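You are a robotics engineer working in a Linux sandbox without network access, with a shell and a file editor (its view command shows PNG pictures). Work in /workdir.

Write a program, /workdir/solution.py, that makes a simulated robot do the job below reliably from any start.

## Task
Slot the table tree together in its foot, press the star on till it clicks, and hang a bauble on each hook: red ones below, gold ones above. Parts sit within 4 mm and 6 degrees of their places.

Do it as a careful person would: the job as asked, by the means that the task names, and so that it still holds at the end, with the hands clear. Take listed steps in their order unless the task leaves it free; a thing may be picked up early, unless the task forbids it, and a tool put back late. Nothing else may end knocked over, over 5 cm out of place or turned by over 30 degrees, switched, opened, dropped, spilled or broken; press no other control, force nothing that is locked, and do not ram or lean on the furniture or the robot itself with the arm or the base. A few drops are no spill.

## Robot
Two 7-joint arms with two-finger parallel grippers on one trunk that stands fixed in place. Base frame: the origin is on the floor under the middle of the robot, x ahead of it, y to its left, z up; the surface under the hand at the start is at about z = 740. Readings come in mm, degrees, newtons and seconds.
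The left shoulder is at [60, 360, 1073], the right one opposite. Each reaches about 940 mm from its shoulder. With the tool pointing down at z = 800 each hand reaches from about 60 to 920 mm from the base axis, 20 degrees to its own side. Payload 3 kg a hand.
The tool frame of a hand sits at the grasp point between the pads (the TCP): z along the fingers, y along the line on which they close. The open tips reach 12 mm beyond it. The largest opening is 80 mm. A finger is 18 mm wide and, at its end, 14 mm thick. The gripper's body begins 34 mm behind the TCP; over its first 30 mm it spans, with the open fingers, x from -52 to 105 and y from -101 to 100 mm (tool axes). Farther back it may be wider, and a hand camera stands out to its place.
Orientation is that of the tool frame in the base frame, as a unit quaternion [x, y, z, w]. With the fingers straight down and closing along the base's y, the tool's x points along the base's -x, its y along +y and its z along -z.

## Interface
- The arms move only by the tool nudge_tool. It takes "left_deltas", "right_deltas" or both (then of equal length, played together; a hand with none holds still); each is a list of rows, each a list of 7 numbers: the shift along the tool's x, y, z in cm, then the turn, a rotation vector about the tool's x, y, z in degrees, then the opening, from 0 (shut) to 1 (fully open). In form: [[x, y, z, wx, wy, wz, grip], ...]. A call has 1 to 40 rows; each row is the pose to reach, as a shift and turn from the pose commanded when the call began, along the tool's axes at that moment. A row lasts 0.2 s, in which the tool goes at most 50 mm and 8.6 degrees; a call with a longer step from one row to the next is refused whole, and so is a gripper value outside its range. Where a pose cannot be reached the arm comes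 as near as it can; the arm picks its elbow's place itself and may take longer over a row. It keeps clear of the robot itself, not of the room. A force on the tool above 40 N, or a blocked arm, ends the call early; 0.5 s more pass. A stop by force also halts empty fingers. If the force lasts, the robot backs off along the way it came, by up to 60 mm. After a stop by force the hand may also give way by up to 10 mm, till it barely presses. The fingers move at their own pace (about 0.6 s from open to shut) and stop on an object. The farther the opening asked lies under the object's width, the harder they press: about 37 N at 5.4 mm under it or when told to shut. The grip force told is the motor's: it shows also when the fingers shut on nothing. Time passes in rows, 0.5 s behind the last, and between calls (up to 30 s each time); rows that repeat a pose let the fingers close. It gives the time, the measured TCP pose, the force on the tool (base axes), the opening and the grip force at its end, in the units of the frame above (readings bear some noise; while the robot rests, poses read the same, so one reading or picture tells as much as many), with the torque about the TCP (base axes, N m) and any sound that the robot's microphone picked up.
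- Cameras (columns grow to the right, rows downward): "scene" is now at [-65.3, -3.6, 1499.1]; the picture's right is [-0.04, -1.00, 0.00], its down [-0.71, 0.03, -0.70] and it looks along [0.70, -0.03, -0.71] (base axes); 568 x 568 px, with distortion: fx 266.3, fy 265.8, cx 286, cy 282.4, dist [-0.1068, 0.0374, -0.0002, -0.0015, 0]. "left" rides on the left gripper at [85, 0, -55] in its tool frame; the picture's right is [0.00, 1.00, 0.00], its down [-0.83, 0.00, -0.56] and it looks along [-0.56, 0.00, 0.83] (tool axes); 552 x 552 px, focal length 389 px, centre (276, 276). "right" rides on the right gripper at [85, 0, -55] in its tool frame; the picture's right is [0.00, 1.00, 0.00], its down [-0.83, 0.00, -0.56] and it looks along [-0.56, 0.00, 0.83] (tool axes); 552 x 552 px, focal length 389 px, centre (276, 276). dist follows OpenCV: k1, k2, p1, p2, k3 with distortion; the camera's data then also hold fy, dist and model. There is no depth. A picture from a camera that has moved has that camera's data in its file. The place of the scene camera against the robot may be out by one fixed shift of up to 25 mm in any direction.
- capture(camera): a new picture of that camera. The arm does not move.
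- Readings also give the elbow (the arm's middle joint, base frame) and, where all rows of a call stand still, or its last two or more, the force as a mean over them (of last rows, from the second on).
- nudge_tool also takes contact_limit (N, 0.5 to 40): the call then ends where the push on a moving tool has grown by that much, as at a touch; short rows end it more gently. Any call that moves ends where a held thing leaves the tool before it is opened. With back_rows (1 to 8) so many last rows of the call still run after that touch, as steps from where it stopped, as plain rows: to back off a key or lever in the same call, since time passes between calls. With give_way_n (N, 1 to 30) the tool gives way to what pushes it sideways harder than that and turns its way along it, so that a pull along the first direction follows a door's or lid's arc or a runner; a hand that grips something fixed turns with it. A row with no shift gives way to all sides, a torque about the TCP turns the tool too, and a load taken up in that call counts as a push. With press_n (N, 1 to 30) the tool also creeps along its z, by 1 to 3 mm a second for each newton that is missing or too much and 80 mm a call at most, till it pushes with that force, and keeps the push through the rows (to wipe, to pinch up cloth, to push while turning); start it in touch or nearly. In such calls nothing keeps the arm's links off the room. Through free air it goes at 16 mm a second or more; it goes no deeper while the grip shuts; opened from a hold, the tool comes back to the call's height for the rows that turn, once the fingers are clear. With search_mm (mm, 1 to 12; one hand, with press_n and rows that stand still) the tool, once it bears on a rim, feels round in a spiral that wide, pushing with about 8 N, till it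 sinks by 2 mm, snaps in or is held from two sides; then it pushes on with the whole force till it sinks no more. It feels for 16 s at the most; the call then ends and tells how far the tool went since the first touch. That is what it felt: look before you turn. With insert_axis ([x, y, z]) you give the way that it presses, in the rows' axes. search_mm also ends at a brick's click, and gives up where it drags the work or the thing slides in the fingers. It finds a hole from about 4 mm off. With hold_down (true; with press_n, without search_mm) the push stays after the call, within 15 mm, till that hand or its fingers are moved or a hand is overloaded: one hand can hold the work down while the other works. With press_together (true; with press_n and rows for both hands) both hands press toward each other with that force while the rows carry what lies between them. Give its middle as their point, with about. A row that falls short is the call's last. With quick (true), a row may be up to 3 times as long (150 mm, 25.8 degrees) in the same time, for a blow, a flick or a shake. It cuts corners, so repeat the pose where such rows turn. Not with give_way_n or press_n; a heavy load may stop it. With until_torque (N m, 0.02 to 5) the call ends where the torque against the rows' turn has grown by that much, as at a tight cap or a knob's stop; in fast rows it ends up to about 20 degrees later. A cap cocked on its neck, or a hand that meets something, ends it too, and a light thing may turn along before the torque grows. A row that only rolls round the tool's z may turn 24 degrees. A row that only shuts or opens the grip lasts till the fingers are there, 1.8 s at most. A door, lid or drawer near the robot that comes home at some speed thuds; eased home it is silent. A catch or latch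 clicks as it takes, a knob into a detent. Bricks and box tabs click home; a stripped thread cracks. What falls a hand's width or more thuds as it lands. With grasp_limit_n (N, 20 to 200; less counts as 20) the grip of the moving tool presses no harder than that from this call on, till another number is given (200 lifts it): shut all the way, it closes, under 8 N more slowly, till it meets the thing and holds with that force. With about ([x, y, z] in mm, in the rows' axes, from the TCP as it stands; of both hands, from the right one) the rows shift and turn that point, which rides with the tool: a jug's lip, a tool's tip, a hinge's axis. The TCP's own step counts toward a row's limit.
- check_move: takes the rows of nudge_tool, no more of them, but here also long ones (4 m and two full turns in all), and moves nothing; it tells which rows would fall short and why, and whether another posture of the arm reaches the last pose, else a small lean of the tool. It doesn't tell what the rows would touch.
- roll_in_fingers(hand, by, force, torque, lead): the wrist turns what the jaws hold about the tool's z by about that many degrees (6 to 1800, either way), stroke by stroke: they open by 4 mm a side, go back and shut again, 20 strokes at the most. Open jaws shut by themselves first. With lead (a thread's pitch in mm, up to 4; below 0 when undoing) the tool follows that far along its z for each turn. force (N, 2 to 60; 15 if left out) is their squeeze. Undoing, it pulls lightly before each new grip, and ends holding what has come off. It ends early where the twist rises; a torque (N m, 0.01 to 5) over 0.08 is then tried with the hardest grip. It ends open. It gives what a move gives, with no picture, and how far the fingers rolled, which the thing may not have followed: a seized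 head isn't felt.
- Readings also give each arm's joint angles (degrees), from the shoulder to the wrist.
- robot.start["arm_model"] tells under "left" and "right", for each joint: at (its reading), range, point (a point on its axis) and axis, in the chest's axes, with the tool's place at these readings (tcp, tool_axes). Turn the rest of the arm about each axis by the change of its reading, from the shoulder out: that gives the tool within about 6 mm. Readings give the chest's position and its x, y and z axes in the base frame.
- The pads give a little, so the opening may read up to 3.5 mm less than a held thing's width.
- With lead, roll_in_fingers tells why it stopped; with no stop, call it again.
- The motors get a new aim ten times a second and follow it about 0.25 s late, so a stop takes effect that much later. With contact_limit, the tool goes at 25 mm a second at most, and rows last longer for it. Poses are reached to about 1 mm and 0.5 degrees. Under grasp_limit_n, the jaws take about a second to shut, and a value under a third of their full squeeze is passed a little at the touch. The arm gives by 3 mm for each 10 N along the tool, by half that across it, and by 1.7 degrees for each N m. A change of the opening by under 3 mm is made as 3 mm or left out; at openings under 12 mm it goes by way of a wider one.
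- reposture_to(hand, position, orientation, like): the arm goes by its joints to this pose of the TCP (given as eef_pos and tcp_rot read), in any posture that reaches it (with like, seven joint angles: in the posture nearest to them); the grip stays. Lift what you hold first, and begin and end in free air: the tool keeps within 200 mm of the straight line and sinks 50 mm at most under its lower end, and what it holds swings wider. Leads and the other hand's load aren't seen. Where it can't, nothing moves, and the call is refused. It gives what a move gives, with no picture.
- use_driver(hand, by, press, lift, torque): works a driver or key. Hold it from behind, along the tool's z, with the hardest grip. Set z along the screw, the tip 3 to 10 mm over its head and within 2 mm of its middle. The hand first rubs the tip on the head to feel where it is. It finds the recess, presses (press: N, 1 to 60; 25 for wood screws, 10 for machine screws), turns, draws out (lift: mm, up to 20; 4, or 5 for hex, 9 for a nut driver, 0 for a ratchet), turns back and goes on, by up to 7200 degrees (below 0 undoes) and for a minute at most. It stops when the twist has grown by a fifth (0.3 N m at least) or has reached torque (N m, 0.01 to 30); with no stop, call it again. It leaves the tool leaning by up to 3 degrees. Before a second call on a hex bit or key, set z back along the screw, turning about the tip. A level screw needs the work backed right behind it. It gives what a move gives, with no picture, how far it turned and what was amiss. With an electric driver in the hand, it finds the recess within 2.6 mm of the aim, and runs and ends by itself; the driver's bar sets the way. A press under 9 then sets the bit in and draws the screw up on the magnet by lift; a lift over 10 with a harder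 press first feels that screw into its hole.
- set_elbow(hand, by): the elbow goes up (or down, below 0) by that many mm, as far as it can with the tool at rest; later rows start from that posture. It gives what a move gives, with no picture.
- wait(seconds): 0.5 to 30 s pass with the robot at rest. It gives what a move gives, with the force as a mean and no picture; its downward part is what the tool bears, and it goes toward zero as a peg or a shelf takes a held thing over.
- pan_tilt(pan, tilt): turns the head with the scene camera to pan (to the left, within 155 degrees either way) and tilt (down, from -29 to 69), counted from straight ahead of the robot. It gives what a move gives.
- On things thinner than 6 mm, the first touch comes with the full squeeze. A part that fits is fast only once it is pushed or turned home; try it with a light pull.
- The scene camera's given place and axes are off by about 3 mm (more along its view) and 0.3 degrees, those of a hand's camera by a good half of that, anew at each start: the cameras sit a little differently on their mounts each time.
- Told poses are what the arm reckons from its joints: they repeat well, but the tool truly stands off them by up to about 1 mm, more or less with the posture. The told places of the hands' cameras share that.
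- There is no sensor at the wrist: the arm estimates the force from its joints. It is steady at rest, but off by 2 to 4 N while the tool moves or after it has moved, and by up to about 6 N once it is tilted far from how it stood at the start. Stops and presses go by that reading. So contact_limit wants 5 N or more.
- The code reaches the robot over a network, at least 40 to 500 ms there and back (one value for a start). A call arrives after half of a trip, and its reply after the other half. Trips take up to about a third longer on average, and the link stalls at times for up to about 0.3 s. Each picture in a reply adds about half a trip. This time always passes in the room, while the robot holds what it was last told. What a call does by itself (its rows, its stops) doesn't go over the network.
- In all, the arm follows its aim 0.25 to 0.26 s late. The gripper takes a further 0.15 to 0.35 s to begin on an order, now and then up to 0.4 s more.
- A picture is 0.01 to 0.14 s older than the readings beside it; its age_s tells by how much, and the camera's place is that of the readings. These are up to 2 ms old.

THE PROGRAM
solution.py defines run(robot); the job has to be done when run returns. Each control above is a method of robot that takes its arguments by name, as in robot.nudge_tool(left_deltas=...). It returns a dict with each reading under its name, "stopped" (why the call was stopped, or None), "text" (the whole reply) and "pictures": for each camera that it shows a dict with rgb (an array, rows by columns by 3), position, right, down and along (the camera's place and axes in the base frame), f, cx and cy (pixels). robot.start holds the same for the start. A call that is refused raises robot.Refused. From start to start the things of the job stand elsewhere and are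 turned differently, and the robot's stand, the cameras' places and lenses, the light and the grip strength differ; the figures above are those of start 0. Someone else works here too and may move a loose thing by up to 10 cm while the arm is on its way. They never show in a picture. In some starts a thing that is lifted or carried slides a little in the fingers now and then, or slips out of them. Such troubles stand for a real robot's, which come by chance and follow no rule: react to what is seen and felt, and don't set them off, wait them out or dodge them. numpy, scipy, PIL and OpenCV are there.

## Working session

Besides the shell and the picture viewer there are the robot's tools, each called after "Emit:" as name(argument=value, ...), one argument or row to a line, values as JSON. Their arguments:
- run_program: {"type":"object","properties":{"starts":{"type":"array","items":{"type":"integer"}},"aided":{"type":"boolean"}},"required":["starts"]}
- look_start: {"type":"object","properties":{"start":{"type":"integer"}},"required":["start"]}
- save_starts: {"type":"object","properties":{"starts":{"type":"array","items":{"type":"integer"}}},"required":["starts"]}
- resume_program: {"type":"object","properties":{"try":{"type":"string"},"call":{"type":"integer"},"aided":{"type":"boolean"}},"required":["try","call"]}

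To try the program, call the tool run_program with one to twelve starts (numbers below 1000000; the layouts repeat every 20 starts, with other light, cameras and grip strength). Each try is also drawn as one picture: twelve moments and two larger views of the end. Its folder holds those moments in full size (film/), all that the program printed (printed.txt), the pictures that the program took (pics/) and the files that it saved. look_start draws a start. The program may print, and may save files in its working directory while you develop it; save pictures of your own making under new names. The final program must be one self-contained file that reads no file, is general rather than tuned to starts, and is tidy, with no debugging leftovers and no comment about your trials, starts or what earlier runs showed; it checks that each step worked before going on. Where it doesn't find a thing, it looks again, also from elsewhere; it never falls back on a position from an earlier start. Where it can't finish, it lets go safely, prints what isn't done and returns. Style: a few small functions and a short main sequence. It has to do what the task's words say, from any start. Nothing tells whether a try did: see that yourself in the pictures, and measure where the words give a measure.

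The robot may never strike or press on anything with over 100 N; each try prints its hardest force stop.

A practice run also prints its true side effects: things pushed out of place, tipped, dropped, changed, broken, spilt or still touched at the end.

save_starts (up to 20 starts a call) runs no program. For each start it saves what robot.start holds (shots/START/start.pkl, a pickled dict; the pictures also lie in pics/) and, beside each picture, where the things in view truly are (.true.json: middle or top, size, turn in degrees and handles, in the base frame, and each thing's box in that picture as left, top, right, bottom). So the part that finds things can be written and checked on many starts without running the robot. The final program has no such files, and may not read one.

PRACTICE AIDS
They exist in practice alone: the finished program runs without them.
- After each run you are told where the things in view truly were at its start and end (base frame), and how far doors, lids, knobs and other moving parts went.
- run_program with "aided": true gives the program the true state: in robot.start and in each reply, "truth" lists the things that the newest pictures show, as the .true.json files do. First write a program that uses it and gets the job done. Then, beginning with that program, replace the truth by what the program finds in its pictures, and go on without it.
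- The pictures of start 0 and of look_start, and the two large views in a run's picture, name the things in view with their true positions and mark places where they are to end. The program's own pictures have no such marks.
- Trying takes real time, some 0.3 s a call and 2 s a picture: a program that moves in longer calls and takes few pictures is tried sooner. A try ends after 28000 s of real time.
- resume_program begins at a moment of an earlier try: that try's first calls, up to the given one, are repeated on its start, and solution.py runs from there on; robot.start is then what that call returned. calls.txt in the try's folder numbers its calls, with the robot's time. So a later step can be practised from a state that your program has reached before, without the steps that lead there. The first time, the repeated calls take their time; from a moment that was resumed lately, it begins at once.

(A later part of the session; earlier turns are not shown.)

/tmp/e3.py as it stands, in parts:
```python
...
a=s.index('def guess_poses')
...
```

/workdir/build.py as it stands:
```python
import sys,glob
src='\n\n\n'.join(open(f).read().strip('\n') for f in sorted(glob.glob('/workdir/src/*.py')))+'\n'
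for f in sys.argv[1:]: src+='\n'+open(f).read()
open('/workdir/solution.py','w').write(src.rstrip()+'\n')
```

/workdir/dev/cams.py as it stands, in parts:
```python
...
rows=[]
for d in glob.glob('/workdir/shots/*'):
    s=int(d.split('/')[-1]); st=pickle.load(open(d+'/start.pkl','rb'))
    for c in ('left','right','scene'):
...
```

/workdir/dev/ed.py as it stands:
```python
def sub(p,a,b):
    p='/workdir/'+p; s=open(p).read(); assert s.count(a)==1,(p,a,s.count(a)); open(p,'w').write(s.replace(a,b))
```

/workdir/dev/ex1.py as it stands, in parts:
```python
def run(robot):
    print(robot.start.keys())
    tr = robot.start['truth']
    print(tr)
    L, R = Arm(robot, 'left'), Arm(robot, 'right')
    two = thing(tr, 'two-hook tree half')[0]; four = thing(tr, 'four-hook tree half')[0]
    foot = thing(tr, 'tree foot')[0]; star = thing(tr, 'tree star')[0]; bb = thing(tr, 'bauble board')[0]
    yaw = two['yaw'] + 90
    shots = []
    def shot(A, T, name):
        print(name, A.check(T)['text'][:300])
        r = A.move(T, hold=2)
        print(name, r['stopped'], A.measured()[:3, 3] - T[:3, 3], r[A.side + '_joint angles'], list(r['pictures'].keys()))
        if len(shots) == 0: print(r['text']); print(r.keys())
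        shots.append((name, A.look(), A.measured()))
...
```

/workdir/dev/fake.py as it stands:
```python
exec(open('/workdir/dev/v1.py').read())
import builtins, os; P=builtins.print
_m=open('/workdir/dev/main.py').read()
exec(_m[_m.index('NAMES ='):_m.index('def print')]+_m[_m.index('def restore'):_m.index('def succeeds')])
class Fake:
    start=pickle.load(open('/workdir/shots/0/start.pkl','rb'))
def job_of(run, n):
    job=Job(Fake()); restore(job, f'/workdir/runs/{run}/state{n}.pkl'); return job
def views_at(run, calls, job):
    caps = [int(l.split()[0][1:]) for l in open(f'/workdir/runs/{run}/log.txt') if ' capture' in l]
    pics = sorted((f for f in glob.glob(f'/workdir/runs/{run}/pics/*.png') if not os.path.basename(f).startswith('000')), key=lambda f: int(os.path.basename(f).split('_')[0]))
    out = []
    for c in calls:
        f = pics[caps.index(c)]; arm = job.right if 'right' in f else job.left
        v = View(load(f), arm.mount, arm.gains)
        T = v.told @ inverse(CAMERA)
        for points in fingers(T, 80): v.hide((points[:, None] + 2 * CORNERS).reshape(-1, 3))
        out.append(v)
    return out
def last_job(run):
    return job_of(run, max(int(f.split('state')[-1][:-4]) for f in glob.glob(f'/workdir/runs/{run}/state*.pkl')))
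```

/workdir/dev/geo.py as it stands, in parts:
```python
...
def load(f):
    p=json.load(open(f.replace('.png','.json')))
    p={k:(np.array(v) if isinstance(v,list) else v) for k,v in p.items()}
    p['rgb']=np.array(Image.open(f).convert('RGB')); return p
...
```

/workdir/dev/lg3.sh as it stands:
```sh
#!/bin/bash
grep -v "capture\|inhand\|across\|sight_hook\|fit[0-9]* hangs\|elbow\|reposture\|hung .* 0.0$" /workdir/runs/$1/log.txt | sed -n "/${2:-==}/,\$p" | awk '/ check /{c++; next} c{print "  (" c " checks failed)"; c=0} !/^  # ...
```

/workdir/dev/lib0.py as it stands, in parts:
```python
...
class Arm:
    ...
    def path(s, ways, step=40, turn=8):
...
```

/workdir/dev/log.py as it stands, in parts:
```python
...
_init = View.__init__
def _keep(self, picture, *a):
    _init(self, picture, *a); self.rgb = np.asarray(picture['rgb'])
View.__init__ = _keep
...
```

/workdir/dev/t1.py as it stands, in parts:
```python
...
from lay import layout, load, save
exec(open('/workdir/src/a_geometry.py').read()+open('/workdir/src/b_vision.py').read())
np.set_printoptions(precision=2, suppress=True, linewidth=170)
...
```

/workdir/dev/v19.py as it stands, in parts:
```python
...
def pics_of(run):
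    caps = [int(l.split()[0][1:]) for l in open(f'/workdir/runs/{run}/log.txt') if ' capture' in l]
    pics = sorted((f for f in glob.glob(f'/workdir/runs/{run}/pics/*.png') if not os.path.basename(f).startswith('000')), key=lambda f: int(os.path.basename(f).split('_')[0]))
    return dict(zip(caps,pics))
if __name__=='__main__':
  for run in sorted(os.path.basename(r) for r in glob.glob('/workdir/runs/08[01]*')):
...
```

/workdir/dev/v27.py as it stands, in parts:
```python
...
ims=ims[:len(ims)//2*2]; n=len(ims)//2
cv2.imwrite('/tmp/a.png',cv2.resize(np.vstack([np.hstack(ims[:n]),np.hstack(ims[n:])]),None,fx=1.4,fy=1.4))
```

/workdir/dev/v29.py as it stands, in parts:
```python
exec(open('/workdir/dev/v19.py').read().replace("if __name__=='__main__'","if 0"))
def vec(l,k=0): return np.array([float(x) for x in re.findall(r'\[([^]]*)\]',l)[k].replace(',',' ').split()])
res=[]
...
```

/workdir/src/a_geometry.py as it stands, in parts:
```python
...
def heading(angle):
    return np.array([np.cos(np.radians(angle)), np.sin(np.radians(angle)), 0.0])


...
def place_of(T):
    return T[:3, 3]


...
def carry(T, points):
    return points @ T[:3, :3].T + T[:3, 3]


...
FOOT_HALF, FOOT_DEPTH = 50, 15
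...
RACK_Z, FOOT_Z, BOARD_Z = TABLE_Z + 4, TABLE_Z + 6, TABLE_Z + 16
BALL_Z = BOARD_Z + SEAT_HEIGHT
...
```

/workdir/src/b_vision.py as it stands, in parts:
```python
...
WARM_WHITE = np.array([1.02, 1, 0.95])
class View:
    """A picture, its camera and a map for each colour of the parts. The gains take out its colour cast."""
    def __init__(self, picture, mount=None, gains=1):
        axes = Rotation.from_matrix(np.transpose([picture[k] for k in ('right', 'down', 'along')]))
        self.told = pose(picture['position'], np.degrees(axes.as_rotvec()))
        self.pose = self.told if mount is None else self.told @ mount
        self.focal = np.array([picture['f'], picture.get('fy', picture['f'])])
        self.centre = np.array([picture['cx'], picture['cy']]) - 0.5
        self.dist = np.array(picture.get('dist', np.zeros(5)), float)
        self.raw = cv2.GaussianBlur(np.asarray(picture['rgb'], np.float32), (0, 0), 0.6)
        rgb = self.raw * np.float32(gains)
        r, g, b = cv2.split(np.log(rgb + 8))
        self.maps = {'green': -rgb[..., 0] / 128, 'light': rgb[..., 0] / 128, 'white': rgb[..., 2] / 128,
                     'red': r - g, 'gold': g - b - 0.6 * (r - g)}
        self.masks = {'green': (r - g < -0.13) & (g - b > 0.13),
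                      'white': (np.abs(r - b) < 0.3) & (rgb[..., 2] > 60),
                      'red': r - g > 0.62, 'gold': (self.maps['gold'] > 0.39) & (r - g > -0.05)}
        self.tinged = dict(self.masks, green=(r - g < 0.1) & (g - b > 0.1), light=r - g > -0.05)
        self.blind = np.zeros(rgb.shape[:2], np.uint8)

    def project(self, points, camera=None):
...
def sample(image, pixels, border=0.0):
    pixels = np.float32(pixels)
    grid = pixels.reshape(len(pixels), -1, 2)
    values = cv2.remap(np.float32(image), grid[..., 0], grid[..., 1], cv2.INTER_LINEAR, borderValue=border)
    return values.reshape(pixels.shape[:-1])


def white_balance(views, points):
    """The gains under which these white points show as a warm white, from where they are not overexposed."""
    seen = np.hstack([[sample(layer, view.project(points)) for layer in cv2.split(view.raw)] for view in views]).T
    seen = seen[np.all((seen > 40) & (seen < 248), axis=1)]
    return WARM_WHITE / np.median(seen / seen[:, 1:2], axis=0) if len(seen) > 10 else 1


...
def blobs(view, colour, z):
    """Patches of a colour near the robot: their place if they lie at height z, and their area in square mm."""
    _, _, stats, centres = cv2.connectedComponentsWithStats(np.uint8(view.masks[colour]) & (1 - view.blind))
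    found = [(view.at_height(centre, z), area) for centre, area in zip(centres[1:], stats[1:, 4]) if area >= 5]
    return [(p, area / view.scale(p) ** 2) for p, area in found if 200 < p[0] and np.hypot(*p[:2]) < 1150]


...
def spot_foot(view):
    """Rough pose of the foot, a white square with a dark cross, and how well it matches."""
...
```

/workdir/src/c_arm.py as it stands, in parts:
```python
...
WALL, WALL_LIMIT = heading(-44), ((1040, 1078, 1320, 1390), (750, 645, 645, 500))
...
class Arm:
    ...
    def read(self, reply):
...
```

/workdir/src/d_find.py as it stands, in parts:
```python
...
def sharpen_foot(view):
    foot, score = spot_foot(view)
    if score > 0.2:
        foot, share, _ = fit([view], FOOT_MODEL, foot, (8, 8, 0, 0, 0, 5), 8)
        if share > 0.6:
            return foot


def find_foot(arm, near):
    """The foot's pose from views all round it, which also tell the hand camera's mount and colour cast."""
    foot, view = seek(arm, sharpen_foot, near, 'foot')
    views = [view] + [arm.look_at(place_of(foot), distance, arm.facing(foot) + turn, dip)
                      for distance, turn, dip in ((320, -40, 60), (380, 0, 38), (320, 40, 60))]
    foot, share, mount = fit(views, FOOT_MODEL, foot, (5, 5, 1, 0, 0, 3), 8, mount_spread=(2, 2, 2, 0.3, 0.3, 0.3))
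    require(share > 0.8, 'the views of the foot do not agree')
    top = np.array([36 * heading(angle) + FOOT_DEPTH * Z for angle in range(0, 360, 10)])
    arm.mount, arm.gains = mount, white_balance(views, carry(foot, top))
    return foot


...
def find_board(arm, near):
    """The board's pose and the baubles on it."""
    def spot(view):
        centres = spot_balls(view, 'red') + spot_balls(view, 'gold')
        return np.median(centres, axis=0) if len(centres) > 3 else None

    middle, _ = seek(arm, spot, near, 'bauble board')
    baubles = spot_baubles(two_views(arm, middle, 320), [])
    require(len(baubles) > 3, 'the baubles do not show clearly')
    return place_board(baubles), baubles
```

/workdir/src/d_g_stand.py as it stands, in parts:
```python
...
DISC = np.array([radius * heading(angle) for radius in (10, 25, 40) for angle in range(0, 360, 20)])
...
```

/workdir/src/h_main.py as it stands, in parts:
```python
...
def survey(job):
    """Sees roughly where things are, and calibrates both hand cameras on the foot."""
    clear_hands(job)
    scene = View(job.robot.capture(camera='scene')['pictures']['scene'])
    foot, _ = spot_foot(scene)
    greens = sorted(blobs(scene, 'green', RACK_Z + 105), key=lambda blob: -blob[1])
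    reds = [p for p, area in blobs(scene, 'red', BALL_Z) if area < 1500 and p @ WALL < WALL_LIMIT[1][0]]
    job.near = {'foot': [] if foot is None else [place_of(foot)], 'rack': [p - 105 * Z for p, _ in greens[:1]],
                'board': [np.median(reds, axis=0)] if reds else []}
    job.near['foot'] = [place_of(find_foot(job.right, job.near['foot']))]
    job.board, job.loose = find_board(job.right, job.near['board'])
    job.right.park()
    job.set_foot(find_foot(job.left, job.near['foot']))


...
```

```bash
cd /workdir && cat > /tmp/v.py <<'E'
exec(open('/workdir/dev/v19.py').read().replace("if __name__=='__main__'","if 0"))
rows=[]
for run in ('094_start304','094_start343','094_start412','094_start342'):
    pics=pics_of(run); c=sorted(pics)[1]
    pic=load(pics[c]); rows.append(cv2.resize(pic['rgb'][...,::-1],(400,400)))
    P(run,last_job(run).right.gains*np.ones(3)*100,last_job(run).left.gains*np.ones(3)*100)
cv2.imwrite('/tmp/a.png',np.hstack(rows))
E
python /tmp/v.py; dev/lg3.sh 094_start343 "== slot_half" 170 | head -120
```

```text
094_start304 [100. 100. 100.] [100. 100. 100.]
094_start343 [103.6 100.  101.2] [100.7 100.  104.3]
094_start412 [ 96.1 100.  108.8] [ 96.  100.  106.4]
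094_start342 [ 99.7 100.  101.2] [100.9 100.  101.3]
== slot_half ['four'] call 40 t 65.2
 TRUE 
 tree 0.86 [846 214 743] -116.3
 tree 0.64 [788 278 743] 63.7
 tree 0.86 [846 214 743] -116.3
 tree 0.64 [788 278 743] 63.7
 tree 0.86 [846 214 743] -116.3
 tree 0.64 [788 278 743] 63.7
 fit5 take green n=1 share=0.70 [846 214 743] yaw -116 tilt [ 0. -0.]
 #56 GRIP left w=4 t=94 p=[837, 198, 919]
 fit6 note_slip green n=1 share=0.95 [617 83 970] yaw 150 tilt [ -0 -15]
 slip left [0. 0. 0.] [ 0. 0 -0. ]
 fit7 sight_foot white n=1 share=1.00 [754 6. 745] yaw -130 tilt [0. 0.]
 #68 t=122 l 34 p=[672, 52, 1145] w=0 heard: thud | stopped in row 22 (left hand): the held thing left the tool; 
slot_half: stopped in row 22 (left hand): the held thing left the tool; 
 fit_halves 0.68 two [789 278 744] yaw -116 tilt [ 0 -0. ]
 fit_halves 0.70 two [790 278 744] yaw -116 tilt [0 0]
 spot_anyhow 0.64 [673. -85 754. ] yaw 92 tilt [-79 0]
 fit_halves 0.00 two [788 278 743] yaw -116 tilt [0. 0.]
 fit_halves 0.00 two [788 278 743] yaw -116 tilt [0. 0.]
 spot_anyhow 0.86 [675 -91 744] yaw 94 tilt [-82 -4]
 (10 checks failed)
 fit8 take green n=1 share=0.64 [675 -91. 745. ] yaw 94 tilt [-82 -4]
 #111 GRIP right w=42 t=204 p=[630, -96, 759]
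 (31 checks failed)
 fit9 note_slip green n=1 share=0.90 [ 461 -14 1085] yaw -8 tilt [-80 -42]
 slip right [ 0. -0. 0.] [0. 0. 0.]
 #157 GRIP left w=4 t=255 p=[491, 161, 1105]
 fit10 note_slip green n=1 share=0.96 [656 60 966] yaw 149 tilt [-0 0]
 slip left [-0. 0. 0.] [ 0. -0 0. ]
 fit11 sight_foot white n=1 share=1.00 [754 5 745] yaw -130 tilt [0. 0.]
 (1 checks failed)
 #179 t=311 l 19 {'contact_limit': 7} p=[743, -7, 928] w=4 touch
 tree 0.91 [754 4 745] -129.9
== slot_half ['two'] call 194 t 335.5
 TRUE 
 fit_halves 0.88 two [788 278 744] yaw -116 tilt [0 0. ]
 fit_halves 0.74 two [788 278 744] yaw 63 tilt [-0 -0. ]
 fit_halves 0.58 two [789 279. 744] yaw -116 tilt [ 0 -0. ]
 fit_halves 0.74 two [788 278 744] yaw 63 tilt [-0 -0. ]
 fit_halves 0.88 two [788 278 744] yaw -116 tilt [0 0. ]
 fit_halves 0.74 two [788 278 744] yaw 63 tilt [-0 -0. ]
 fit12 take green n=1 share=0.69 [788 277 744. ] yaw -116 tilt [0 0. ]
 #210 GRIP left w=4 t=361 p=[779, 260, 919]
 #212 t=364 l 6 p=[762, 244, 1019] w=0 stopped in row 4 (left hand): the held thing left the tool; 
slot_half: stopped in row 4 (left hand): the held thing left the tool; 
 tree 0.99 [753 5 746] -129.7
 spot_anyhow 0.77 [791 265. 753] yaw -110 tilt [-89 0. ]
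 tree 0.97 [754. 4 746. ] -129.9
 tree 0.97 [754 4 745] -129.8
 spot_anyhow 0.73 [788 264 757] yaw -110 tilt [-90. -0.]
 fit13 take green n=1 share=0.86 [789. 264 758] yaw -110 tilt [-90. -0.]
 #240 GRIP left w=6 t=428 p=[828, 174, 770]
 fit14 note_slip green n=1 share=0.68 [ 563 66 1030] yaw 109 tilt [-54 16]
 slip left [ 0. 0. -0.] [-0. -0 0. ]
 #254 GRIP right w=4 t=467 p=[510, 21, 1085]
 (1 checks failed)
slot_half: the half does not show in the hand
slot_half: the half does not show in the hand
 (9 checks failed)
 fit15 note_slip green n=1 share=0.78 [ 560 186 1064] yaw 130 tilt [-73. 23]
 slip right [0. 0. 0.] [ 0. -0 0. ]
 #337 GRIP left w=4 t=619 p=[402, 105, 1097]
 fit16 note_slip green n=1 share=0.93 [657 57 968] yaw 150 tilt [0 0]
 slip left [-0. 0. 0.] [0. 0 0. ]
 tree 0.96 [754 3 745] -130.0
 #355 t=662 l 19 {'contact_limit': 7} p=[739, 16, 1024] w=4 touch
 #357 t=666 l 18 {'contact_limit': 7} p=[740, 15, 1024] w=4 touch
 #359 t=670 l 18 {'contact_limit': 7} p=[740, 15, 1024] w=4 touch
 #363 t=682 l 18 {'contact_limit': 7} p=[739, 16, 940] w=4 touch
 #365 t=687 l 19 {'contact_limit': 7} p=[738, 14, 940] w=4 touch
 #367 t=693 l 18 {'contact_limit': 7} p=[741, 17, 925] w=4 touch
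 tree 0.91 [753 4 746] -130.2
== press_star [] call 382 t 716.5
 TRUE 
 tree 0.93 [754. 4 747] -130.5
 fit17 find_star gold n=2 share=0.02 [ 496 -159 756. ] yaw -120 tilt [-0 0]
 fit18 find_star gold n=2 share=0.00 [755 3 949] yaw -12 tilt [ 0. -0.]
 r[425. -39. 763.]y58t1 r[ 365. -144. 761.]y-121t2 r[ 448. -123. 764.]y62t2 g[395. -92. 764.]y57t1 g[ 418. -175. 764.]y-126t127 g[477. -71. 765.]y112t94
 spot_anyhow 0.55 [ 507 -179 765] yaw -97 tilt [10 31]
 r[ 448. -122. 762.]y60t4 g[ 416. -176. 765.]y-18t127 g[477. -70. 765.]y124t116
 r[ 446. -120. 763.]y62t6 g[ 415. -174. 765.]y22t97 g[475. -77. 772.]y25t118
 spot_anyhow 0.59 [ 500. -177 774] yaw 65 tilt [119 -0]
 r[ 446. -124. 767.]y61t4 r[ 364. -147. 767.]y62t1 r[424. -42. 767.]y60t1 g[476. -72. 767.]y61t1 g[ 416. -176. 766.]y58t1 g[394. -94. 767.]y56t1
 fit19 take gold n=1 share=0.76 [ 500 -177 773] yaw 65 tilt [119 -0]
 #423 GRIP right w=44 t=796 p=[534, -193, 765]
 #427 t=811 r 21 {'contact_limit': 6} p=[609, 92, 757] w=44 touch
 fit20 find_star gold n=2 share=0.62 [647 92 748] yaw -90 tilt [93 0]
 r[ 446. -124. 767.]y-120t4 r[ 364. -147. 767.]y-119t0 r[424. -42. 767.]y61t1 g[476. -72. 767.]y-119t1 g[394. -94. 767.]y-123t1 g[ 416. -176. 767.]y61t1
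 fit21 take gold n=1 share=0.71 [646 91 748] yaw 89 tilt [-93 -0]
 #450 GRIP right w=0 t=856 p=[600, 91, 755]
press_star: the grasp missed
 tree 0.92 [753 4 747] -130.5
 fit22 find_star gold n=2 share=0.00 [ 497 -154 756. ] yaw -120 tilt [0. 0.]
 fit23 find_star gold n=2 share=0.02 [756 4. 950] yaw -10 tilt [ 0. -0.]
 r[425. -39. 763.]y59t0 r[ 365. -145. 761.]y59t1 r[ 448. -123. 763.]y-119t2 g[395. -93. 765.]y60t2 g[477. -71. 765.]y-66t94 g[ 418. -175. 763.]y-121t127
 spot_anyhow 0.42 [627 71 794] yaw 102 tilt [111 0]
 
 
 spot_anyhow 0.55 [664 135 747] yaw -109 tilt [-91 -0. ]
 r[ 446. -124. 767.]y-119t3 r[ 364. -146. 767.]y-118t1 r[424. -42. 767.]y60t0 g[394. -94. 767.]y59t1 g[476. -72. 767.]y-119t1 g[ 416. -176. 767.]y-122t1
press_star: the hand has no room to pick it up
 tree 0.92 [753 4 747] -130.5
 fit24 find_star gold n=2 share=0.00 [ 497 -154 756. ] yaw -120 tilt [0. 0.]
 fit25 find_star gold n=2 share=0.04 [751 8 949] yaw -12 tilt [ 0. -0.]
 r[425. -39. 763.]y-121t1 r[ 365. -144. 761.]y59t2 r[ 448. -123. 764.]y-119t1 g[477. -71. 765.]y115t94 g[395. -92. 764.]y60t1 g[ 417. -175. 764.]y62t128
 spot_anyhow 0.64 [651 52 790] yaw -174 tilt [105 -0]
 
 
 spot_anyhow 0.54 [664 135 747] yaw -110 tilt [-90. -0.]
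 r[ 363. -147. 767.]y63t1 r[ 445. -125. 768.]y60t3 r[423. -43. 767.]y59t0 g[ 416. -176. 767.]y55t2 g[393. -94. 767.]y-123t1 g[476. -72. 768.]y-119t2
press_star: the hand has no room to pick it up
 tree 0.91 [753 4 747] -130.6
 fit26 find_star gold n=2 share=0.00 [ 497 -154 756. ] yaw -120 tilt [0. 0.]
 fit27 find_star gold n=2 share=0.02 [755 8 949] yaw -12 tilt [0. 0.]
 r[425. -39. 763.]y58t1 r[ 365. -145. 761.]y60t2 r[ 448. -122. 763.]y-119t3 g[478. -70. 764.]y113t94 g[395. -92. 764.]y62t1 g[ 418. -175. 764.]y50t2
 spot_anyhow 0.44 [650. 103 772] yaw 92 tilt [107 -0]
 
 
 spot_anyhow 0.49 [664 136 748] yaw -110 tilt [-90 -0. ]
```

View /tmp/a.png

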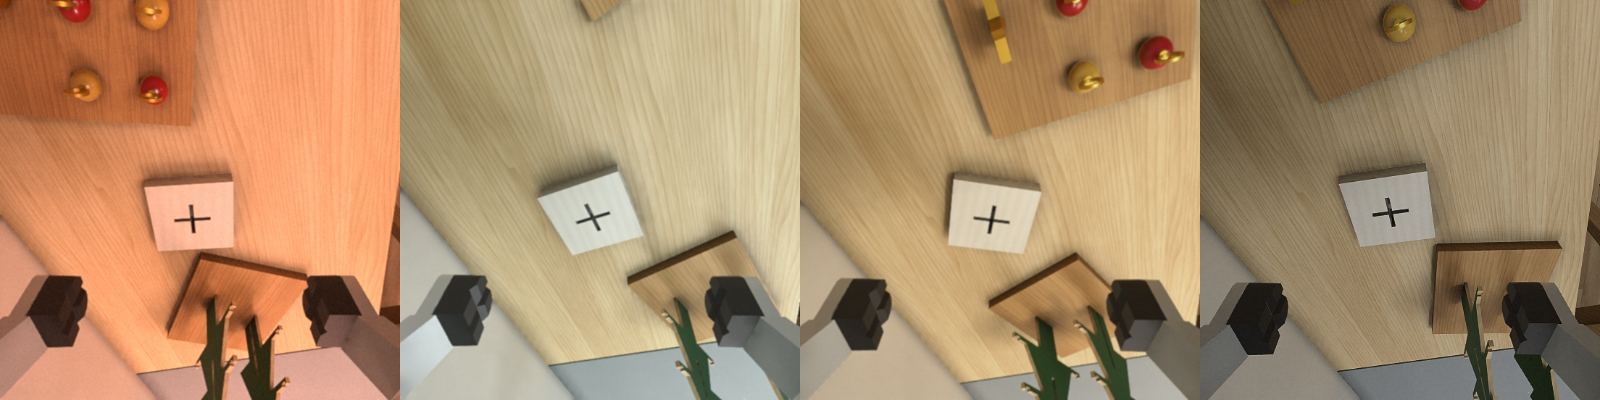

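```bash
cd /workdir && python - <<'E'
exec(open('/workdir/dev/ed.py').read())
sub('src/b_vision.py','''def white_balance(views, points):
    """The gains under which these white points show as a warm white, from where they are not overexposed."""
    seen = np.hstack([[sample(layer, view.project(points)) for layer in cv2.split(view.raw)] for view in views]).T
    seen = seen[np.all((seen > 40) & (seen < 248), axis=1)]
    return WARM_WHITE / np.median(seen / seen[:, 1:2], axis=0) if len(seen) > 10 else 1
''','''def white_balance(views, foot):
    """The gains under which the foot's top shows as a warm white, from where it is least overexposed."""
    top = carry(foot, np.array([36 * heading(angle) + FOOT_DEPTH * Z for angle in range(0, 360, 10)]))
    seen = 1 + np.hstack([[sample(layer, view.project(top)) for layer in cv2.split(view.raw)] for view in views]).T
    seen = seen[seen.max(axis=1) <= max(248, np.percentile(seen.max(axis=1), 25))]
    return WARM_WHITE / np.median(seen / seen[:, 1:2], axis=0)
''')
sub('src/d_find.py','''    top = np.array([36 * heading(angle) + FOOT_DEPTH * Z for angle in range(0, 360, 10)])
    arm.mount, arm.gains = mount, white_balance(views, carry(foot, top))
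''','''    arm.mount, arm.gains = mount, white_balance(views, foot)
''')
sub('src/b_vision.py',"(np.abs(r - b) < 0.3) & (rgb[..., 2] > 60)","(r - b < np.percentile(r - b, 20) + 0.15) & (rgb[..., 2] > 60)")
sub('src/h_main.py','''    scene = View(job.robot.capture(camera='scene')['pictures']['scene'])
    foot, _ = spot_foot(scene)
''','''    picture = job.robot.capture(camera='scene')['pictures']['scene']
    foot, _ = spot_foot(View(picture))
    scene = View(picture, gains=1 if foot is None else white_balance([View(picture)], foot))
''')
E
grep -n "white" src/*.py | cut -c1-170; cat > dev/v30.py <<'E'
exec(open('/workdir/dev/v19.py').read().replace("if __name__=='__main__'","if 0"))
def vec(l,k=0): return np.array([float(x) for x in re.findall(r'\[([^]]*)\]',l)[k].replace(',',' ').split()])
out=[]
for run in sorted(os.path.basename(r) for r in glob.glob('/workdir/runs/0[89][146]*')):
    L=open(f'/workdir/runs/{run}/log.txt').read().splitlines(); pics=pics_of(run)
    ff=[vec(l) for l in L if 'find_foot' in l] or [np.array([722,8,746])]
    for i,l in enumerate(L):
        if ' capture' in l and ('scene' in l or re.search('_foot white',L[i+1] if i+1<len(L) else '') or i<20):
            v=View(load(pics[int(l.split()[0][1:])])); r,g,b=cv2.split(np.log(v.raw+8))
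            px=v.project(ff[0]+15*Z+DISC[-18:]*0.9)
            out.append(('scene' in l, 'sight' in L[i+1], np.median(sample(r-b,px)), *np.percentile(r-b,(10,20,35,50))))
out=np.array(out)
for n,m in (('scene',out[:,0]>0),('sight',out[:,1]>0),('find',out[:,:2].sum(1)==0)):
    P(n,m.sum(),[np.percentile(out[m,2]-out[m,k],(0,50,100)).round(2).tolist() for k in (3,4,5,6)])
E
python build.py dev/log.py dev/main.py; python dev/v30.py
```

```text
src/a_geometry.py:213:                 0, 'white', 2.5, True)
src/b_vision.py:3:CONTRAST = {'green': 0.10, 'light': 0.10, 'white': 0.10, 'gold': 0.08, 'red': 0.15}
src/b_vision.py:20:        self.maps = {'green': -rgb[..., 0] / 128, 'light': rgb[..., 0] / 128, 'white': rgb[..., 2] / 128,
src/b_vision.py:23:                      'white': (r - b < np.percentile(r - b, 20) + 0.15) & (rgb[..., 2] > 60),
src/b_vision.py:73:def white_balance(views, foot):
src/b_vision.py:74:    """The gains under which the foot's top shows as a warm white, from where it is least overexposed."""
src/b_vision.py:184:    """Rough pose of the foot, a white square with a dark cross, and how well it matches."""
src/b_vision.py:189:    light = sample(view.maps['white'], pixels) * seen
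src/b_vision.py:190:    white = sample(view.masks['white'], pixels) * seen
src/b_vision.py:198:        score *= cv2.matchTemplate(light + 0.5 * white, square, cv2.TM_CCOEFF_NORMED).clip(0)
src/c_arm.py:13:WRIST = Ball(70, 'white').bulk + (WRIST_ASIDE, 0, -WRIST_BACK)
src/d_find.py:31:    arm.mount, arm.gains = mount, white_balance(views, foot)
src/h_main.py:58:    scene = View(picture, gains=1 if foot is None else white_balance([View(picture)], foot))
scene 38 [[0.02, 0.1, 0.17], [-0.0, 0.08, 0.14], [-0.03, 0.04, 0.11], [-0.11, -0.01, 0.05]]
sight 27 [[-0.01, 0.02, 0.15], [-0.04, 0.01, 0.09], [-0.06, -0.01, 0.01], [-0.17, -0.08, -0.02]]
find 266 [[-0.15, -0.01, 0.12], [-0.26, -0.09, 0.08], [-0.31, -0.24, -0.07], [-0.38, -0.27, -0.18]]
```

```bash
cd /workdir && sed -i 's/np.percentile(r - b, 20) + 0.15/np.percentile(r - b, 35) + 0.15/' src/b_vision.py && python build.py dev/log.py dev/main.py && cat > dev/v31.py <<'E'
exec(open('/workdir/dev/v19.py').read().replace("if __name__=='__main__'","if 0"))
import json
print=lambda *a:None
def truth(i,name):
    for f in glob.glob(f'/workdir/shots/{i%20}/pics/*.true.json'):
        t=json.load(open(f)); t=t if isinstance(t,list) else t.get('things',t)
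        for x in t:
            if x['name']==name: return np.array(x['centre'])
bad=[];nr=[];nb=[]
for d in sorted(glob.glob('/workdir/shots/*')):
    s=int(d.split('/')[-1]); picture=pickle.load(open(d+'/start.pkl','rb'))['pictures']['scene']
    foot,sc=spot_foot(View(picture))
    if foot is None or np.linalg.norm((place_of(foot)-truth(s,'tree foot'))[:2])>60: bad.append(s)
P('scene foot misses',bad)
res=[]
for run in sorted(os.path.basename(r) for r in glob.glob('/workdir/runs/0[89][146]*')):
    pics=pics_of(run); cs=sorted(pics); s=int(run.split('start')[1]); t=truth(s,'tree foot'); row=''
    for g in ((1,1,1),(1.3,1,.8),(.75,1,1.3),(.8,1,.75),(1.2,1,1.25)):
        pic=load(pics[cs[1]]); pic['rgb']=np.uint8((pic['rgb']*np.array(g)).clip(0,255))
        f=sharpen_foot(View(pic)); row+='.' if f is not None and np.linalg.norm((place_of(f)-t)[:2])<8 else 'F'
        picture=load(pics[cs[0]]); picture['rgb']=np.uint8((picture['rgb']*np.array(g)).clip(0,255))
        foot,_=spot_foot(View(picture)); row+='.' if np.linalg.norm((place_of(foot)-t)[:2])<60 else 'S'
        scene = View(picture, gains=1 if foot is None else white_balance([View(picture)], foot))
        greens = sorted(blobs(scene, 'green', RACK_Z + 105), key=lambda blob: -blob[1])
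        reds = [p for p, area in blobs(scene, 'red', BALL_Z) if area < 1500 and p @ WALL < WALL_LIMIT[1][0]]
        row+='.' if greens and np.linalg.norm((greens[0][0]-truth(s,'four-hook tree half'))[:2])<130 else 'G'
        row+='. ' if reds and np.linalg.norm((np.median(reds,0)-truth(s,'bauble board'))[:2])<130 else 'B '
    if row.strip('. '): P(run,row)
E
python dev/v31.py
```

```text
scene foot misses []Traceback (most recent call last):
  File "/workdir/dev/v31.py", line 23, in <module>
    scene = View(picture, gains=1 if foot is None else white_balance([View(picture)], foot))
TypeError: _keep() got an unexpected keyword argument 'gains'
```

```bash
cd /workdir && grep -n "#42[3-9] \|#43[0-9] \|#44[0-9] \|#45[0-2] " runs/094_start343/log.txt | sed 's/^[0-9]*://; s/  */ /g' | cut -c1-190; cat > /tmp/v.py <<'E'
exec(open('/workdir/dev/v19.py').read().replace("if __name__=='__main__'","if 0"))
run='094_start343'; pics=pics_of(run); cs=sorted(pics); P([c for c in cs if 250<c<520])
sel=[[c for c in cs if c>254][0],[c for c in cs if c>254][1],[c for c in cs if c>427][0],[c for c in cs if c<450][-1],[c for c in cs if c>490][0],[c for c in cs if c>490][1]]; P(sel)
ims=[load(pics[c])['rgb'][...,::-1] for c in sel]
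cv2.imwrite('/tmp/a.png',np.vstack([np.hstack(ims[:3]),np.hstack(ims[3:])]))
E
python /tmp/v.py
```

```text
 #423 GRIP right w=44.2 t=796.8 p=[534.9, -193.3, 765.0]
 #423 t=796.8 r 4 p=[534.9, -193.3, 765.0] F=[0.3, -0.4, -1.3] w=44.2 q=[48, 33, -28, 128, 42, 35, -168] 
 #424 t=798.7 r 5 p=[534.8, -194.0, 825.3] F=[-0.5, 0.4, -1.0] w=44.2 q=[53, 25, -34, 130, 34, 40, -163] 
 #426 t=805.9 r 29 p=[609.6, 92.7, 797.4] F=[-0.2, -0.9, -0.3] w=44.2 q=[62, 68, -43, 64, 51, 80, 17] 
 #427 t=811.4 r 21 {'contact_limit': 6} p=[609.6, 92.1, 757.9] F=[-0.2, -0.7, -0.2] w=44.2 q=[60, 72, -41, 62, 51, 78, 18] stopped in row 21 (right hand): the force on the tool changed by as
 #428 t=813.5 r 4 p=[609.5, 92.2, 757.9] F=[-0.4, -0.8, -0.2] w=60.1 q=[60, 72, -41, 62, 51, 78, 18] 
 #429 t=815.0 r 3 p=[623.0, 92.5, 800.5] F=[-0.1, -1.0, -0.5] w=60.1 q=[58, 69, -41, 59, 49, 82, 19] 
 #431 t=820.1 r 19 p=[584.6, 85.5, 855.6] F=[-0.1, 0.4, -1.7] w=80.1 q=[80, 51, -48, 94, 44, 52, 5] 
 #432 capture {'camera': 'right'}
 #434 t=825.7 r 18 p=[599.9, 49.3, 871.3] F=[0.0, -0.5, -0.7] w=80.1 q=[72, 44, -41, 98, 39, 49, -53] 
 #435 capture {'camera': 'right'}
 #437 t=830.9 r 16 p=[337.9, -132.5, 958.8] F=[0.3, -0.5, -0.7] w=80.1 q=[80, -32, -44, 161, -34, 45, 61] 
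 #438 capture {'camera': 'right'}
 #440 t=835.4 r 13 p=[390.4, -218.6, 958.2] F=[-0.3, -0.3, 0.2] w=80.1 q=[82, -49, -65, 159, -52, 56, 1] 
 #441 elbow right 837.6 [41, -26, -20, 163, -10, 39, -30] None
 #442 capture {'camera': 'right'}
 #446 t=848.7 r 24 p=[558.1, 107.7, 793.5] F=[2.3, 0.8, 0.2] w=61.9 q=[55, 46, -6, 99, -72, 44, -49] 
 #447 capture {'camera': 'right'}
 #448 t=851.1 r 4 p=[600.7, 93.8, 789.9] F=[1.1, 0.6, -1.3] w=61.9 q=[51, 46, -11, 99, -93, 24, -48] 
 #449 t=853.8 r 9 {'contact_limit': 10} p=[601.0, 92.9, 756.1] F=[1.0, 0.7, 2.4] w=61.9 q=[52, 51, -11, 96, -96, 25, -43] 
 #450 GRIP right w=0.0 t=856.3 p=[600.7, 91.9, 755.6]
 #450 t=856.3 r 4 p=[600.7, 91.9, 755.6] F=[-0.4, -1.9, 3.2] w=0.0 q=[52, 51, -11, 96, -97, 25, -43] 
 #451 t=858.6 r 4 p=[600.3, 94.3, 756.0] F=[0.3, 2.5, 2.6] w=61.4 q=[52, 51, -11, 96, -96, 25, -43] 
 #452 t=860.3 r 4 p=[567.3, 91.8, 784.5] F=[1.3, 0.1, -1.3] w=61.6 q=[55, 44, -12, 104, -96, 26, -42] 
[251, 267, 294, 334, 346, 349, 372, 375, 385, 388, 391, 394, 397, 400, 403, 406, 409, 412, 415, 420, 432, 435, 438, 442, 447, 467, 470, 473, 476, 479, 482, 485, 488, 491, 494, 497, 512, 516, 519]
[267, 294, 432, 447, 491, 494]
```

View /tmp/a.png

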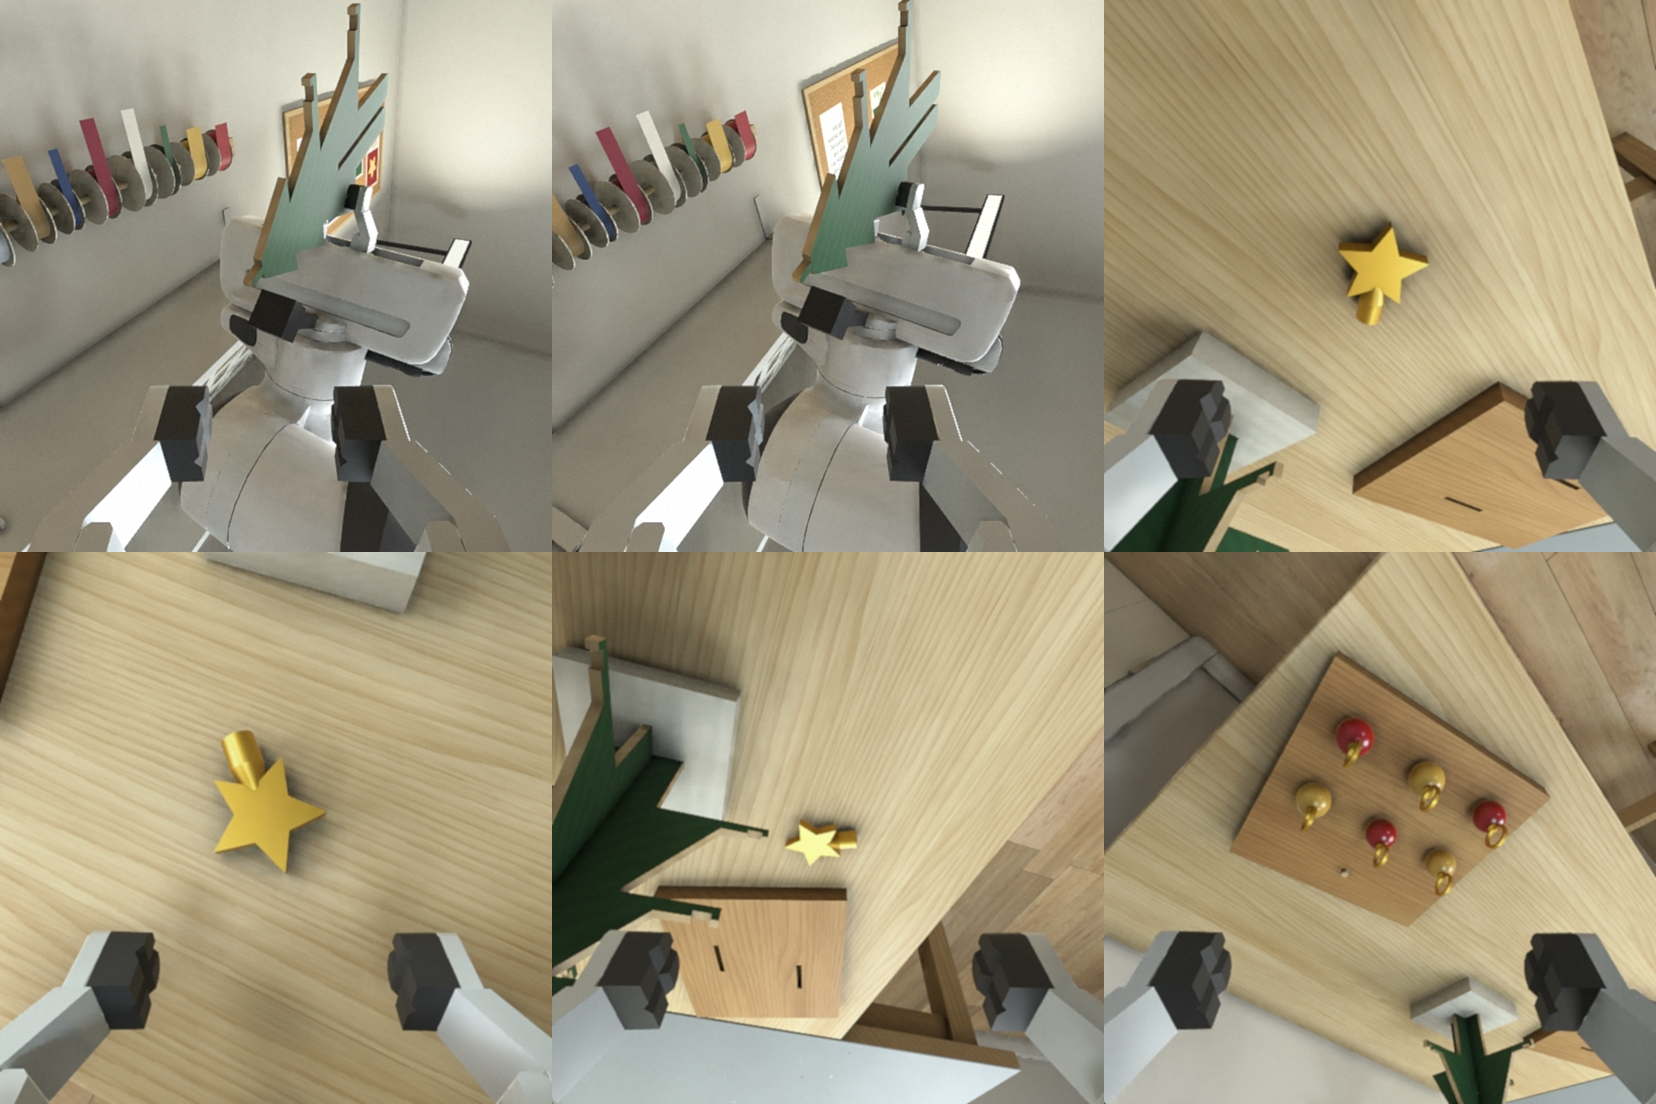

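```bash
cd /workdir && sed -i 's/def _keep(self, picture, \*a):/def _keep(self, picture, *a, **k):/; s/_init(self, picture, \*a)/_init(self, picture, *a, **k)/' dev/log.py && python build.py dev/log.py dev/main.py && python dev/v31.py; sed -n '1,175p' src/e_tree.py
```

```text
scene foot misses []
081_start101 .... ..G. .... .... .... 
081_start110 .... ..GB .... .... .... 
084_start121 .... ..GB .... .... ..G. 
084_start124 ..G. ..G. ..G. ..G. ..G. 
084_start125 ..G. ..G. ..G. ..G. ..G. 
086_start125 ..G. ..G. ..G. ..G. ..G. 
086_start126 ..G. ..G. ..G. ..G. ..G. 
094_start304 ..G. ..G. ..G. ..G. ..G. 
094_start342 .... ..G. .... .... .... 
# ---------------------------------------------------------------- slotting the halves together

def crown_grasp(lean, back=0):
    """Grasp on the faces of a half's crown, beside its middle, where the other half leaves room for the fingers."""
    return tool((17 + lean / 13, 0, 181 - lean / 5), 180, lean) @ pose(-back * Z)


CROWN_GRASPS = [crown_grasp(lean) for lean in (30, 45, 15)]
PINCH_SPOTS = [(19, 175), (30, 135), (42, 80), (13, 14), (48, 130), (62, 71)]
BARS = [(pose(48 * Z), 44)] + [(pose((side * x, 0, z), 90 * Y), 7)
                               for x, z in ((69, 69.5), (54, 129.5)) for side in (1, -1)]
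MEETING_PLACE, STEP_BACK = (500, 100, 1090), pose(-130 * Z)
DRAG_GRASPS = [(tool((0, -6.5, 52), 90, 50), 80, 44), (crown_grasp(45, 6), 32, 5), (crown_grasp(30, 4), 32, 5)]
RACK_OUTLINE = np.array([(x, y, 0) for x in np.linspace(-105, 105, 11) for y in np.linspace(-85, 85, 9)]
                        + [(-16, -170, 0)])


def crown_slack(arm, half_pose):
    return max(arm.slack(half_pose @ grasp) for grasp in CROWN_GRASPS)


def rack_goal(arm, half, rack, home, foot):
    """The pose nearest to its home, clear of the foot, at which the rack has this half well within reach."""
    def room(T):
        return np.linalg.norm(carry(inverse(foot) @ T, RACK_OUTLINE)[:, :2], axis=1).min() - FOOT_HALF * np.sqrt(2)

    back = arm.facing(home) + 180
    moves = itertools.product(range(0, 200, 8), range(-20, 21, 10), range(-60, 61, 10))
    for far, turn, way in sorted(moves, key=lambda move: max(move[0], 1.7 * abs(move[1])) + 0.1 * move[0]):
        goal = shifted(home, far * heading(back + way)) @ pose(turn=turn * Z)
        if (crown_slack(arm, goal @ IN_RACK[half]) > 24
                and min(map(room, between(rack, [goal], 10, 5))) > min(12, room(rack) - 1)):
            return goal
    raise Trouble('there is no room to slide the rack within reach')


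def slide_rack(arm, handle, goal):
    """Slides the rack to a goal by the two-hook half, which stands in it at the pose handle."""
    for grasp, opening, width in DRAG_GRASPS:
        start, end = handle @ grasp, goal @ IN_RACK[TWO] @ grasp
        if arm.can_reach(start @ pose(-45 * Z), start, end):
            arm.take(handle, model(TWO), grasp, opening, width, then=[end], entry=-45 * start[:3, 2])
            try:
                return arm.move(shifted(end, (start[2, 3] - end[2, 3]) * Z), step=8, turn=2.5)
            finally:
                arm.let_go(opening)
    raise Trouble('the rack is out of reach')


def bring_within_reach(job, half):
    """Slides the rack, if need be, so that the half can be taken and the rack is left near its home."""
    for _ in range(3):
        poses = find_in_rack(job.left, IN_RACK if half is FOUR else {TWO: pose()}, job.near['rack'], job.foot)
        now = poses[TWO] @ inverse(IN_RACK[TWO])
        now = upright(place_of(now), yaw_of(now))
        job.rack, job.near['rack'] = now, [place_of(poses[TWO])]
        home = now if job.rack_home is None else job.rack_home
        far, angle = apart(home, now)
        if crown_slack(job.left, poses[half]) > 12 and (half is FOUR or (far < 44 and angle < 26)):
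            return poses[half]
        job.rack_home, goal = home, rack_goal(job.left, half, now, home, job.foot)
        slide_rack(job.left, poses[TWO], goal)
        job.near['rack'] = [place_of(goal)]
    raise Trouble('the rack does not follow the hand')


def pinches(half):
    """Grasps on the faces of a half, all round it."""
    grasps = [pose(turn=side * Z) @ tool((x, 0, z), 180, lean) @ pose(turn=flip * Z) for (x, z), lean, side, flip
              in itertools.product(PINCH_SPOTS, range(0, 181, 30), (0, 180), (0, 180))]
    return [grasp for grasp in grasps if half.covers(grasp) and gap(carry(grasp, HAND), half.points) > 11]


def meetings(giver, own, taker, grasps, limit=2):
    """Poses at which a half held in its own grasp can pass to one of these, each with that grasp: the easiest first."""
    def strain(arm, grasp):
        return np.maximum(arm.strain(poses @ grasp), arm.strain(poses @ grasp @ STEP_BACK))

    poses = random_poses(3000, MEETING_PLACE, (30, 30, 0)) @ pose(-110 * Z)
    given, plans = strain(giver, own), []
    for grasp in grasps:
        total = given + strain(taker, grasp)
        if total.min() < limit and gap(whole_hand(own), whole_hand(grasp)) > 22:
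            plans += [(total[k], poses[k], grasp) for k in np.flatnonzero(total < limit)]
    return [plan[1:] for plan in sorted(plans, key=lambda plan: plan[0])]


def relays(job, half, crowns):
    """Grasps of the right hand from which the left one gets at the crown with ease."""
    return [grasp for grasp in pinches(half) if len(meetings(job.right, grasp, job.left, crowns)) > 3 * len(crowns)]


def half_grasps(job, half, found, crowns):
    """Ways to take a half, each an arm, the half's pose, a grasp, its opening and its width: the easiest first."""
    def fits(arm, T, grasp, opening, _):
        peek = arm.peek(T @ grasp)
        face_shows = abs((inverse(T) @ peek @ CAMERA)[1, 3]) > 25
        return face_shows and arm.fits(relief, T @ grasp, opening) and outline.room(peek, opening) > 0

    def bother(arm, T, grasp, _, width):
        hand_overs, taker, after = (1, job.left, crowns) if arm is job.right else (2, job.right, seconds)
        return hand_overs + (width == 7) + 3 * (T @ grasp)[2, 2] + 60 / (1 + len(meetings(arm, grasp, taker, after)))

    relief, outline = job.relief(), Relief(rim_of(half, found))
    sides = [found, found @ pose(turn=180 * Z)] if half is FOUR else [found]
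    sides.sort(key=lambda T: -T[:3, 0] @ heading(225))
    yield from (way for way in itertools.product([job.left], sides, crowns, [32], [5]) if fits(*way))
    grasps = [(T, grasp, 32, 5) for T in sides for grasp in pinches(half)]
    grasps += [(T, bar @ grasp, width + 18, width) for T in sides for bar, width in BARS if half.covers(bar)
               for grasp in edge_grasps(relief, T @ bar, 0, width)[::3]]
    ways = [(arm, *grasp) for arm in (job.left, job.right) for grasp in grasps if fits(arm, *grasp)]
    seconds = relays(job, half, crowns)
    yield from sorted(ways, key=lambda way: bother(*way))


def take_half(job, half, crowns):
    """Lifts a half out of the rack, or from wherever it has fallen."""
    if half in job.lifted:
        found = find_half(job.left, half, job.standing(), [(place_of(job.rack) + place_of(job.foot)) / 2])
    else:
        found = bring_within_reach(job, half)
    rise = max(25, 10 - job.relief().below(carry(found, half.points)))
    for arm, T, grasp, opening, width in half_grasps(job, half, found, crowns):
        start = T @ grasp
        if arm is job.right:
            job.left.park()
        if arm.can_reach(start, shifted(start, rise * Z)):
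            arm.take(T, model(half), grasp, opening, width, entry=-35 * start[:3, 2])
            job.lifted.append(half)
            arm.move(shifted(start, rise * Z), step=6)
            return arm.move(arm.within_reach(shifted(start, max(rise, 160) * Z + 45 * heading(225))), step=25)
    raise Trouble('the hands do not get at the half')


def note_slip(arm, half, view):
    """Sees in a view of the other hand's camera how far the held half has slid and pivoted between the fingers."""
    guesses = [arm.pose @ pose((x, 0, z), turn * Y)
               for x in (0, -14, 14) for z in (0, 12, 24) for turn in range(-24, 25, 12)]
    seen, share, _ = max((fit([view], [(half, arm.held)], T, (4, 3, 4, 0.5, 4, 0.5), 10) for T in guesses),
                         key=lambda fitted: fitted[1])
    require(share > 0.4, 'the half does not show in the hand')
    slip = inverse(arm.pose) @ seen
    slide = place_of(slip) * (1, 0, 1)
    arm.held = pose(slide * (np.linalg.norm(slide) > 4), turn_of(slip) * Y) @ arm.held


def spare_place(job, arm):
    """A pose on the open table at which the hand can leave what it holds."""
    spot = place_of(job.foot) + 165 * heading(148)
    T = tool(spot, arm.facing(pose(spot)), 0)
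    return shifted(T, (TABLE_Z - carry(T, arm.cargo())[:, 2].min()) * Z) @ arm.held


def hand_over(job, half, giver, taker, grasps):
    """Passes the held half to the other hand, which looks aslant at its free face and takes it in such a grasp."""
    own = inverse(giver.held)
    giver.park()
    for T, grasp in meetings(giver, own, taker, grasps, limit=5)[:300]:
        slants = [grasp @ pose(turn=turn * X) @ STEP_BACK for turn in (30, -30)]
        slants = [T @ slant for slant in slants if slant[1, 2] * own[1, 2] < 0.1]
        ways = {giver: [T @ own, T @ own @ STEP_BACK],
                taker: [slants[taker.strain(slants).argmin()], T @ grasp @ STEP_BACK, T @ grasp]}
        if all(np.isfinite(arm.strain(arm.route(ways[arm][0])).max()) and arm.can_reach(*ways[arm])
               for arm in (job.right, job.left)):
            break
    else:
        giver.set_down(spare_place(job, giver))
        raise Trouble('the hands do not meet')
    giver.travel(T @ own, step=25, turn=6)
    require(giver.held is not None, 'the half has left the hand')
    taker.opening = 32
    taker.move(*taker.route(ways[taker][0]), stay=1, leeway=20)
    note_slip(giver, half, taker.look())
    T = giver.pose @ giver.held
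    taker.move(T @ grasp @ STEP_BACK)
```

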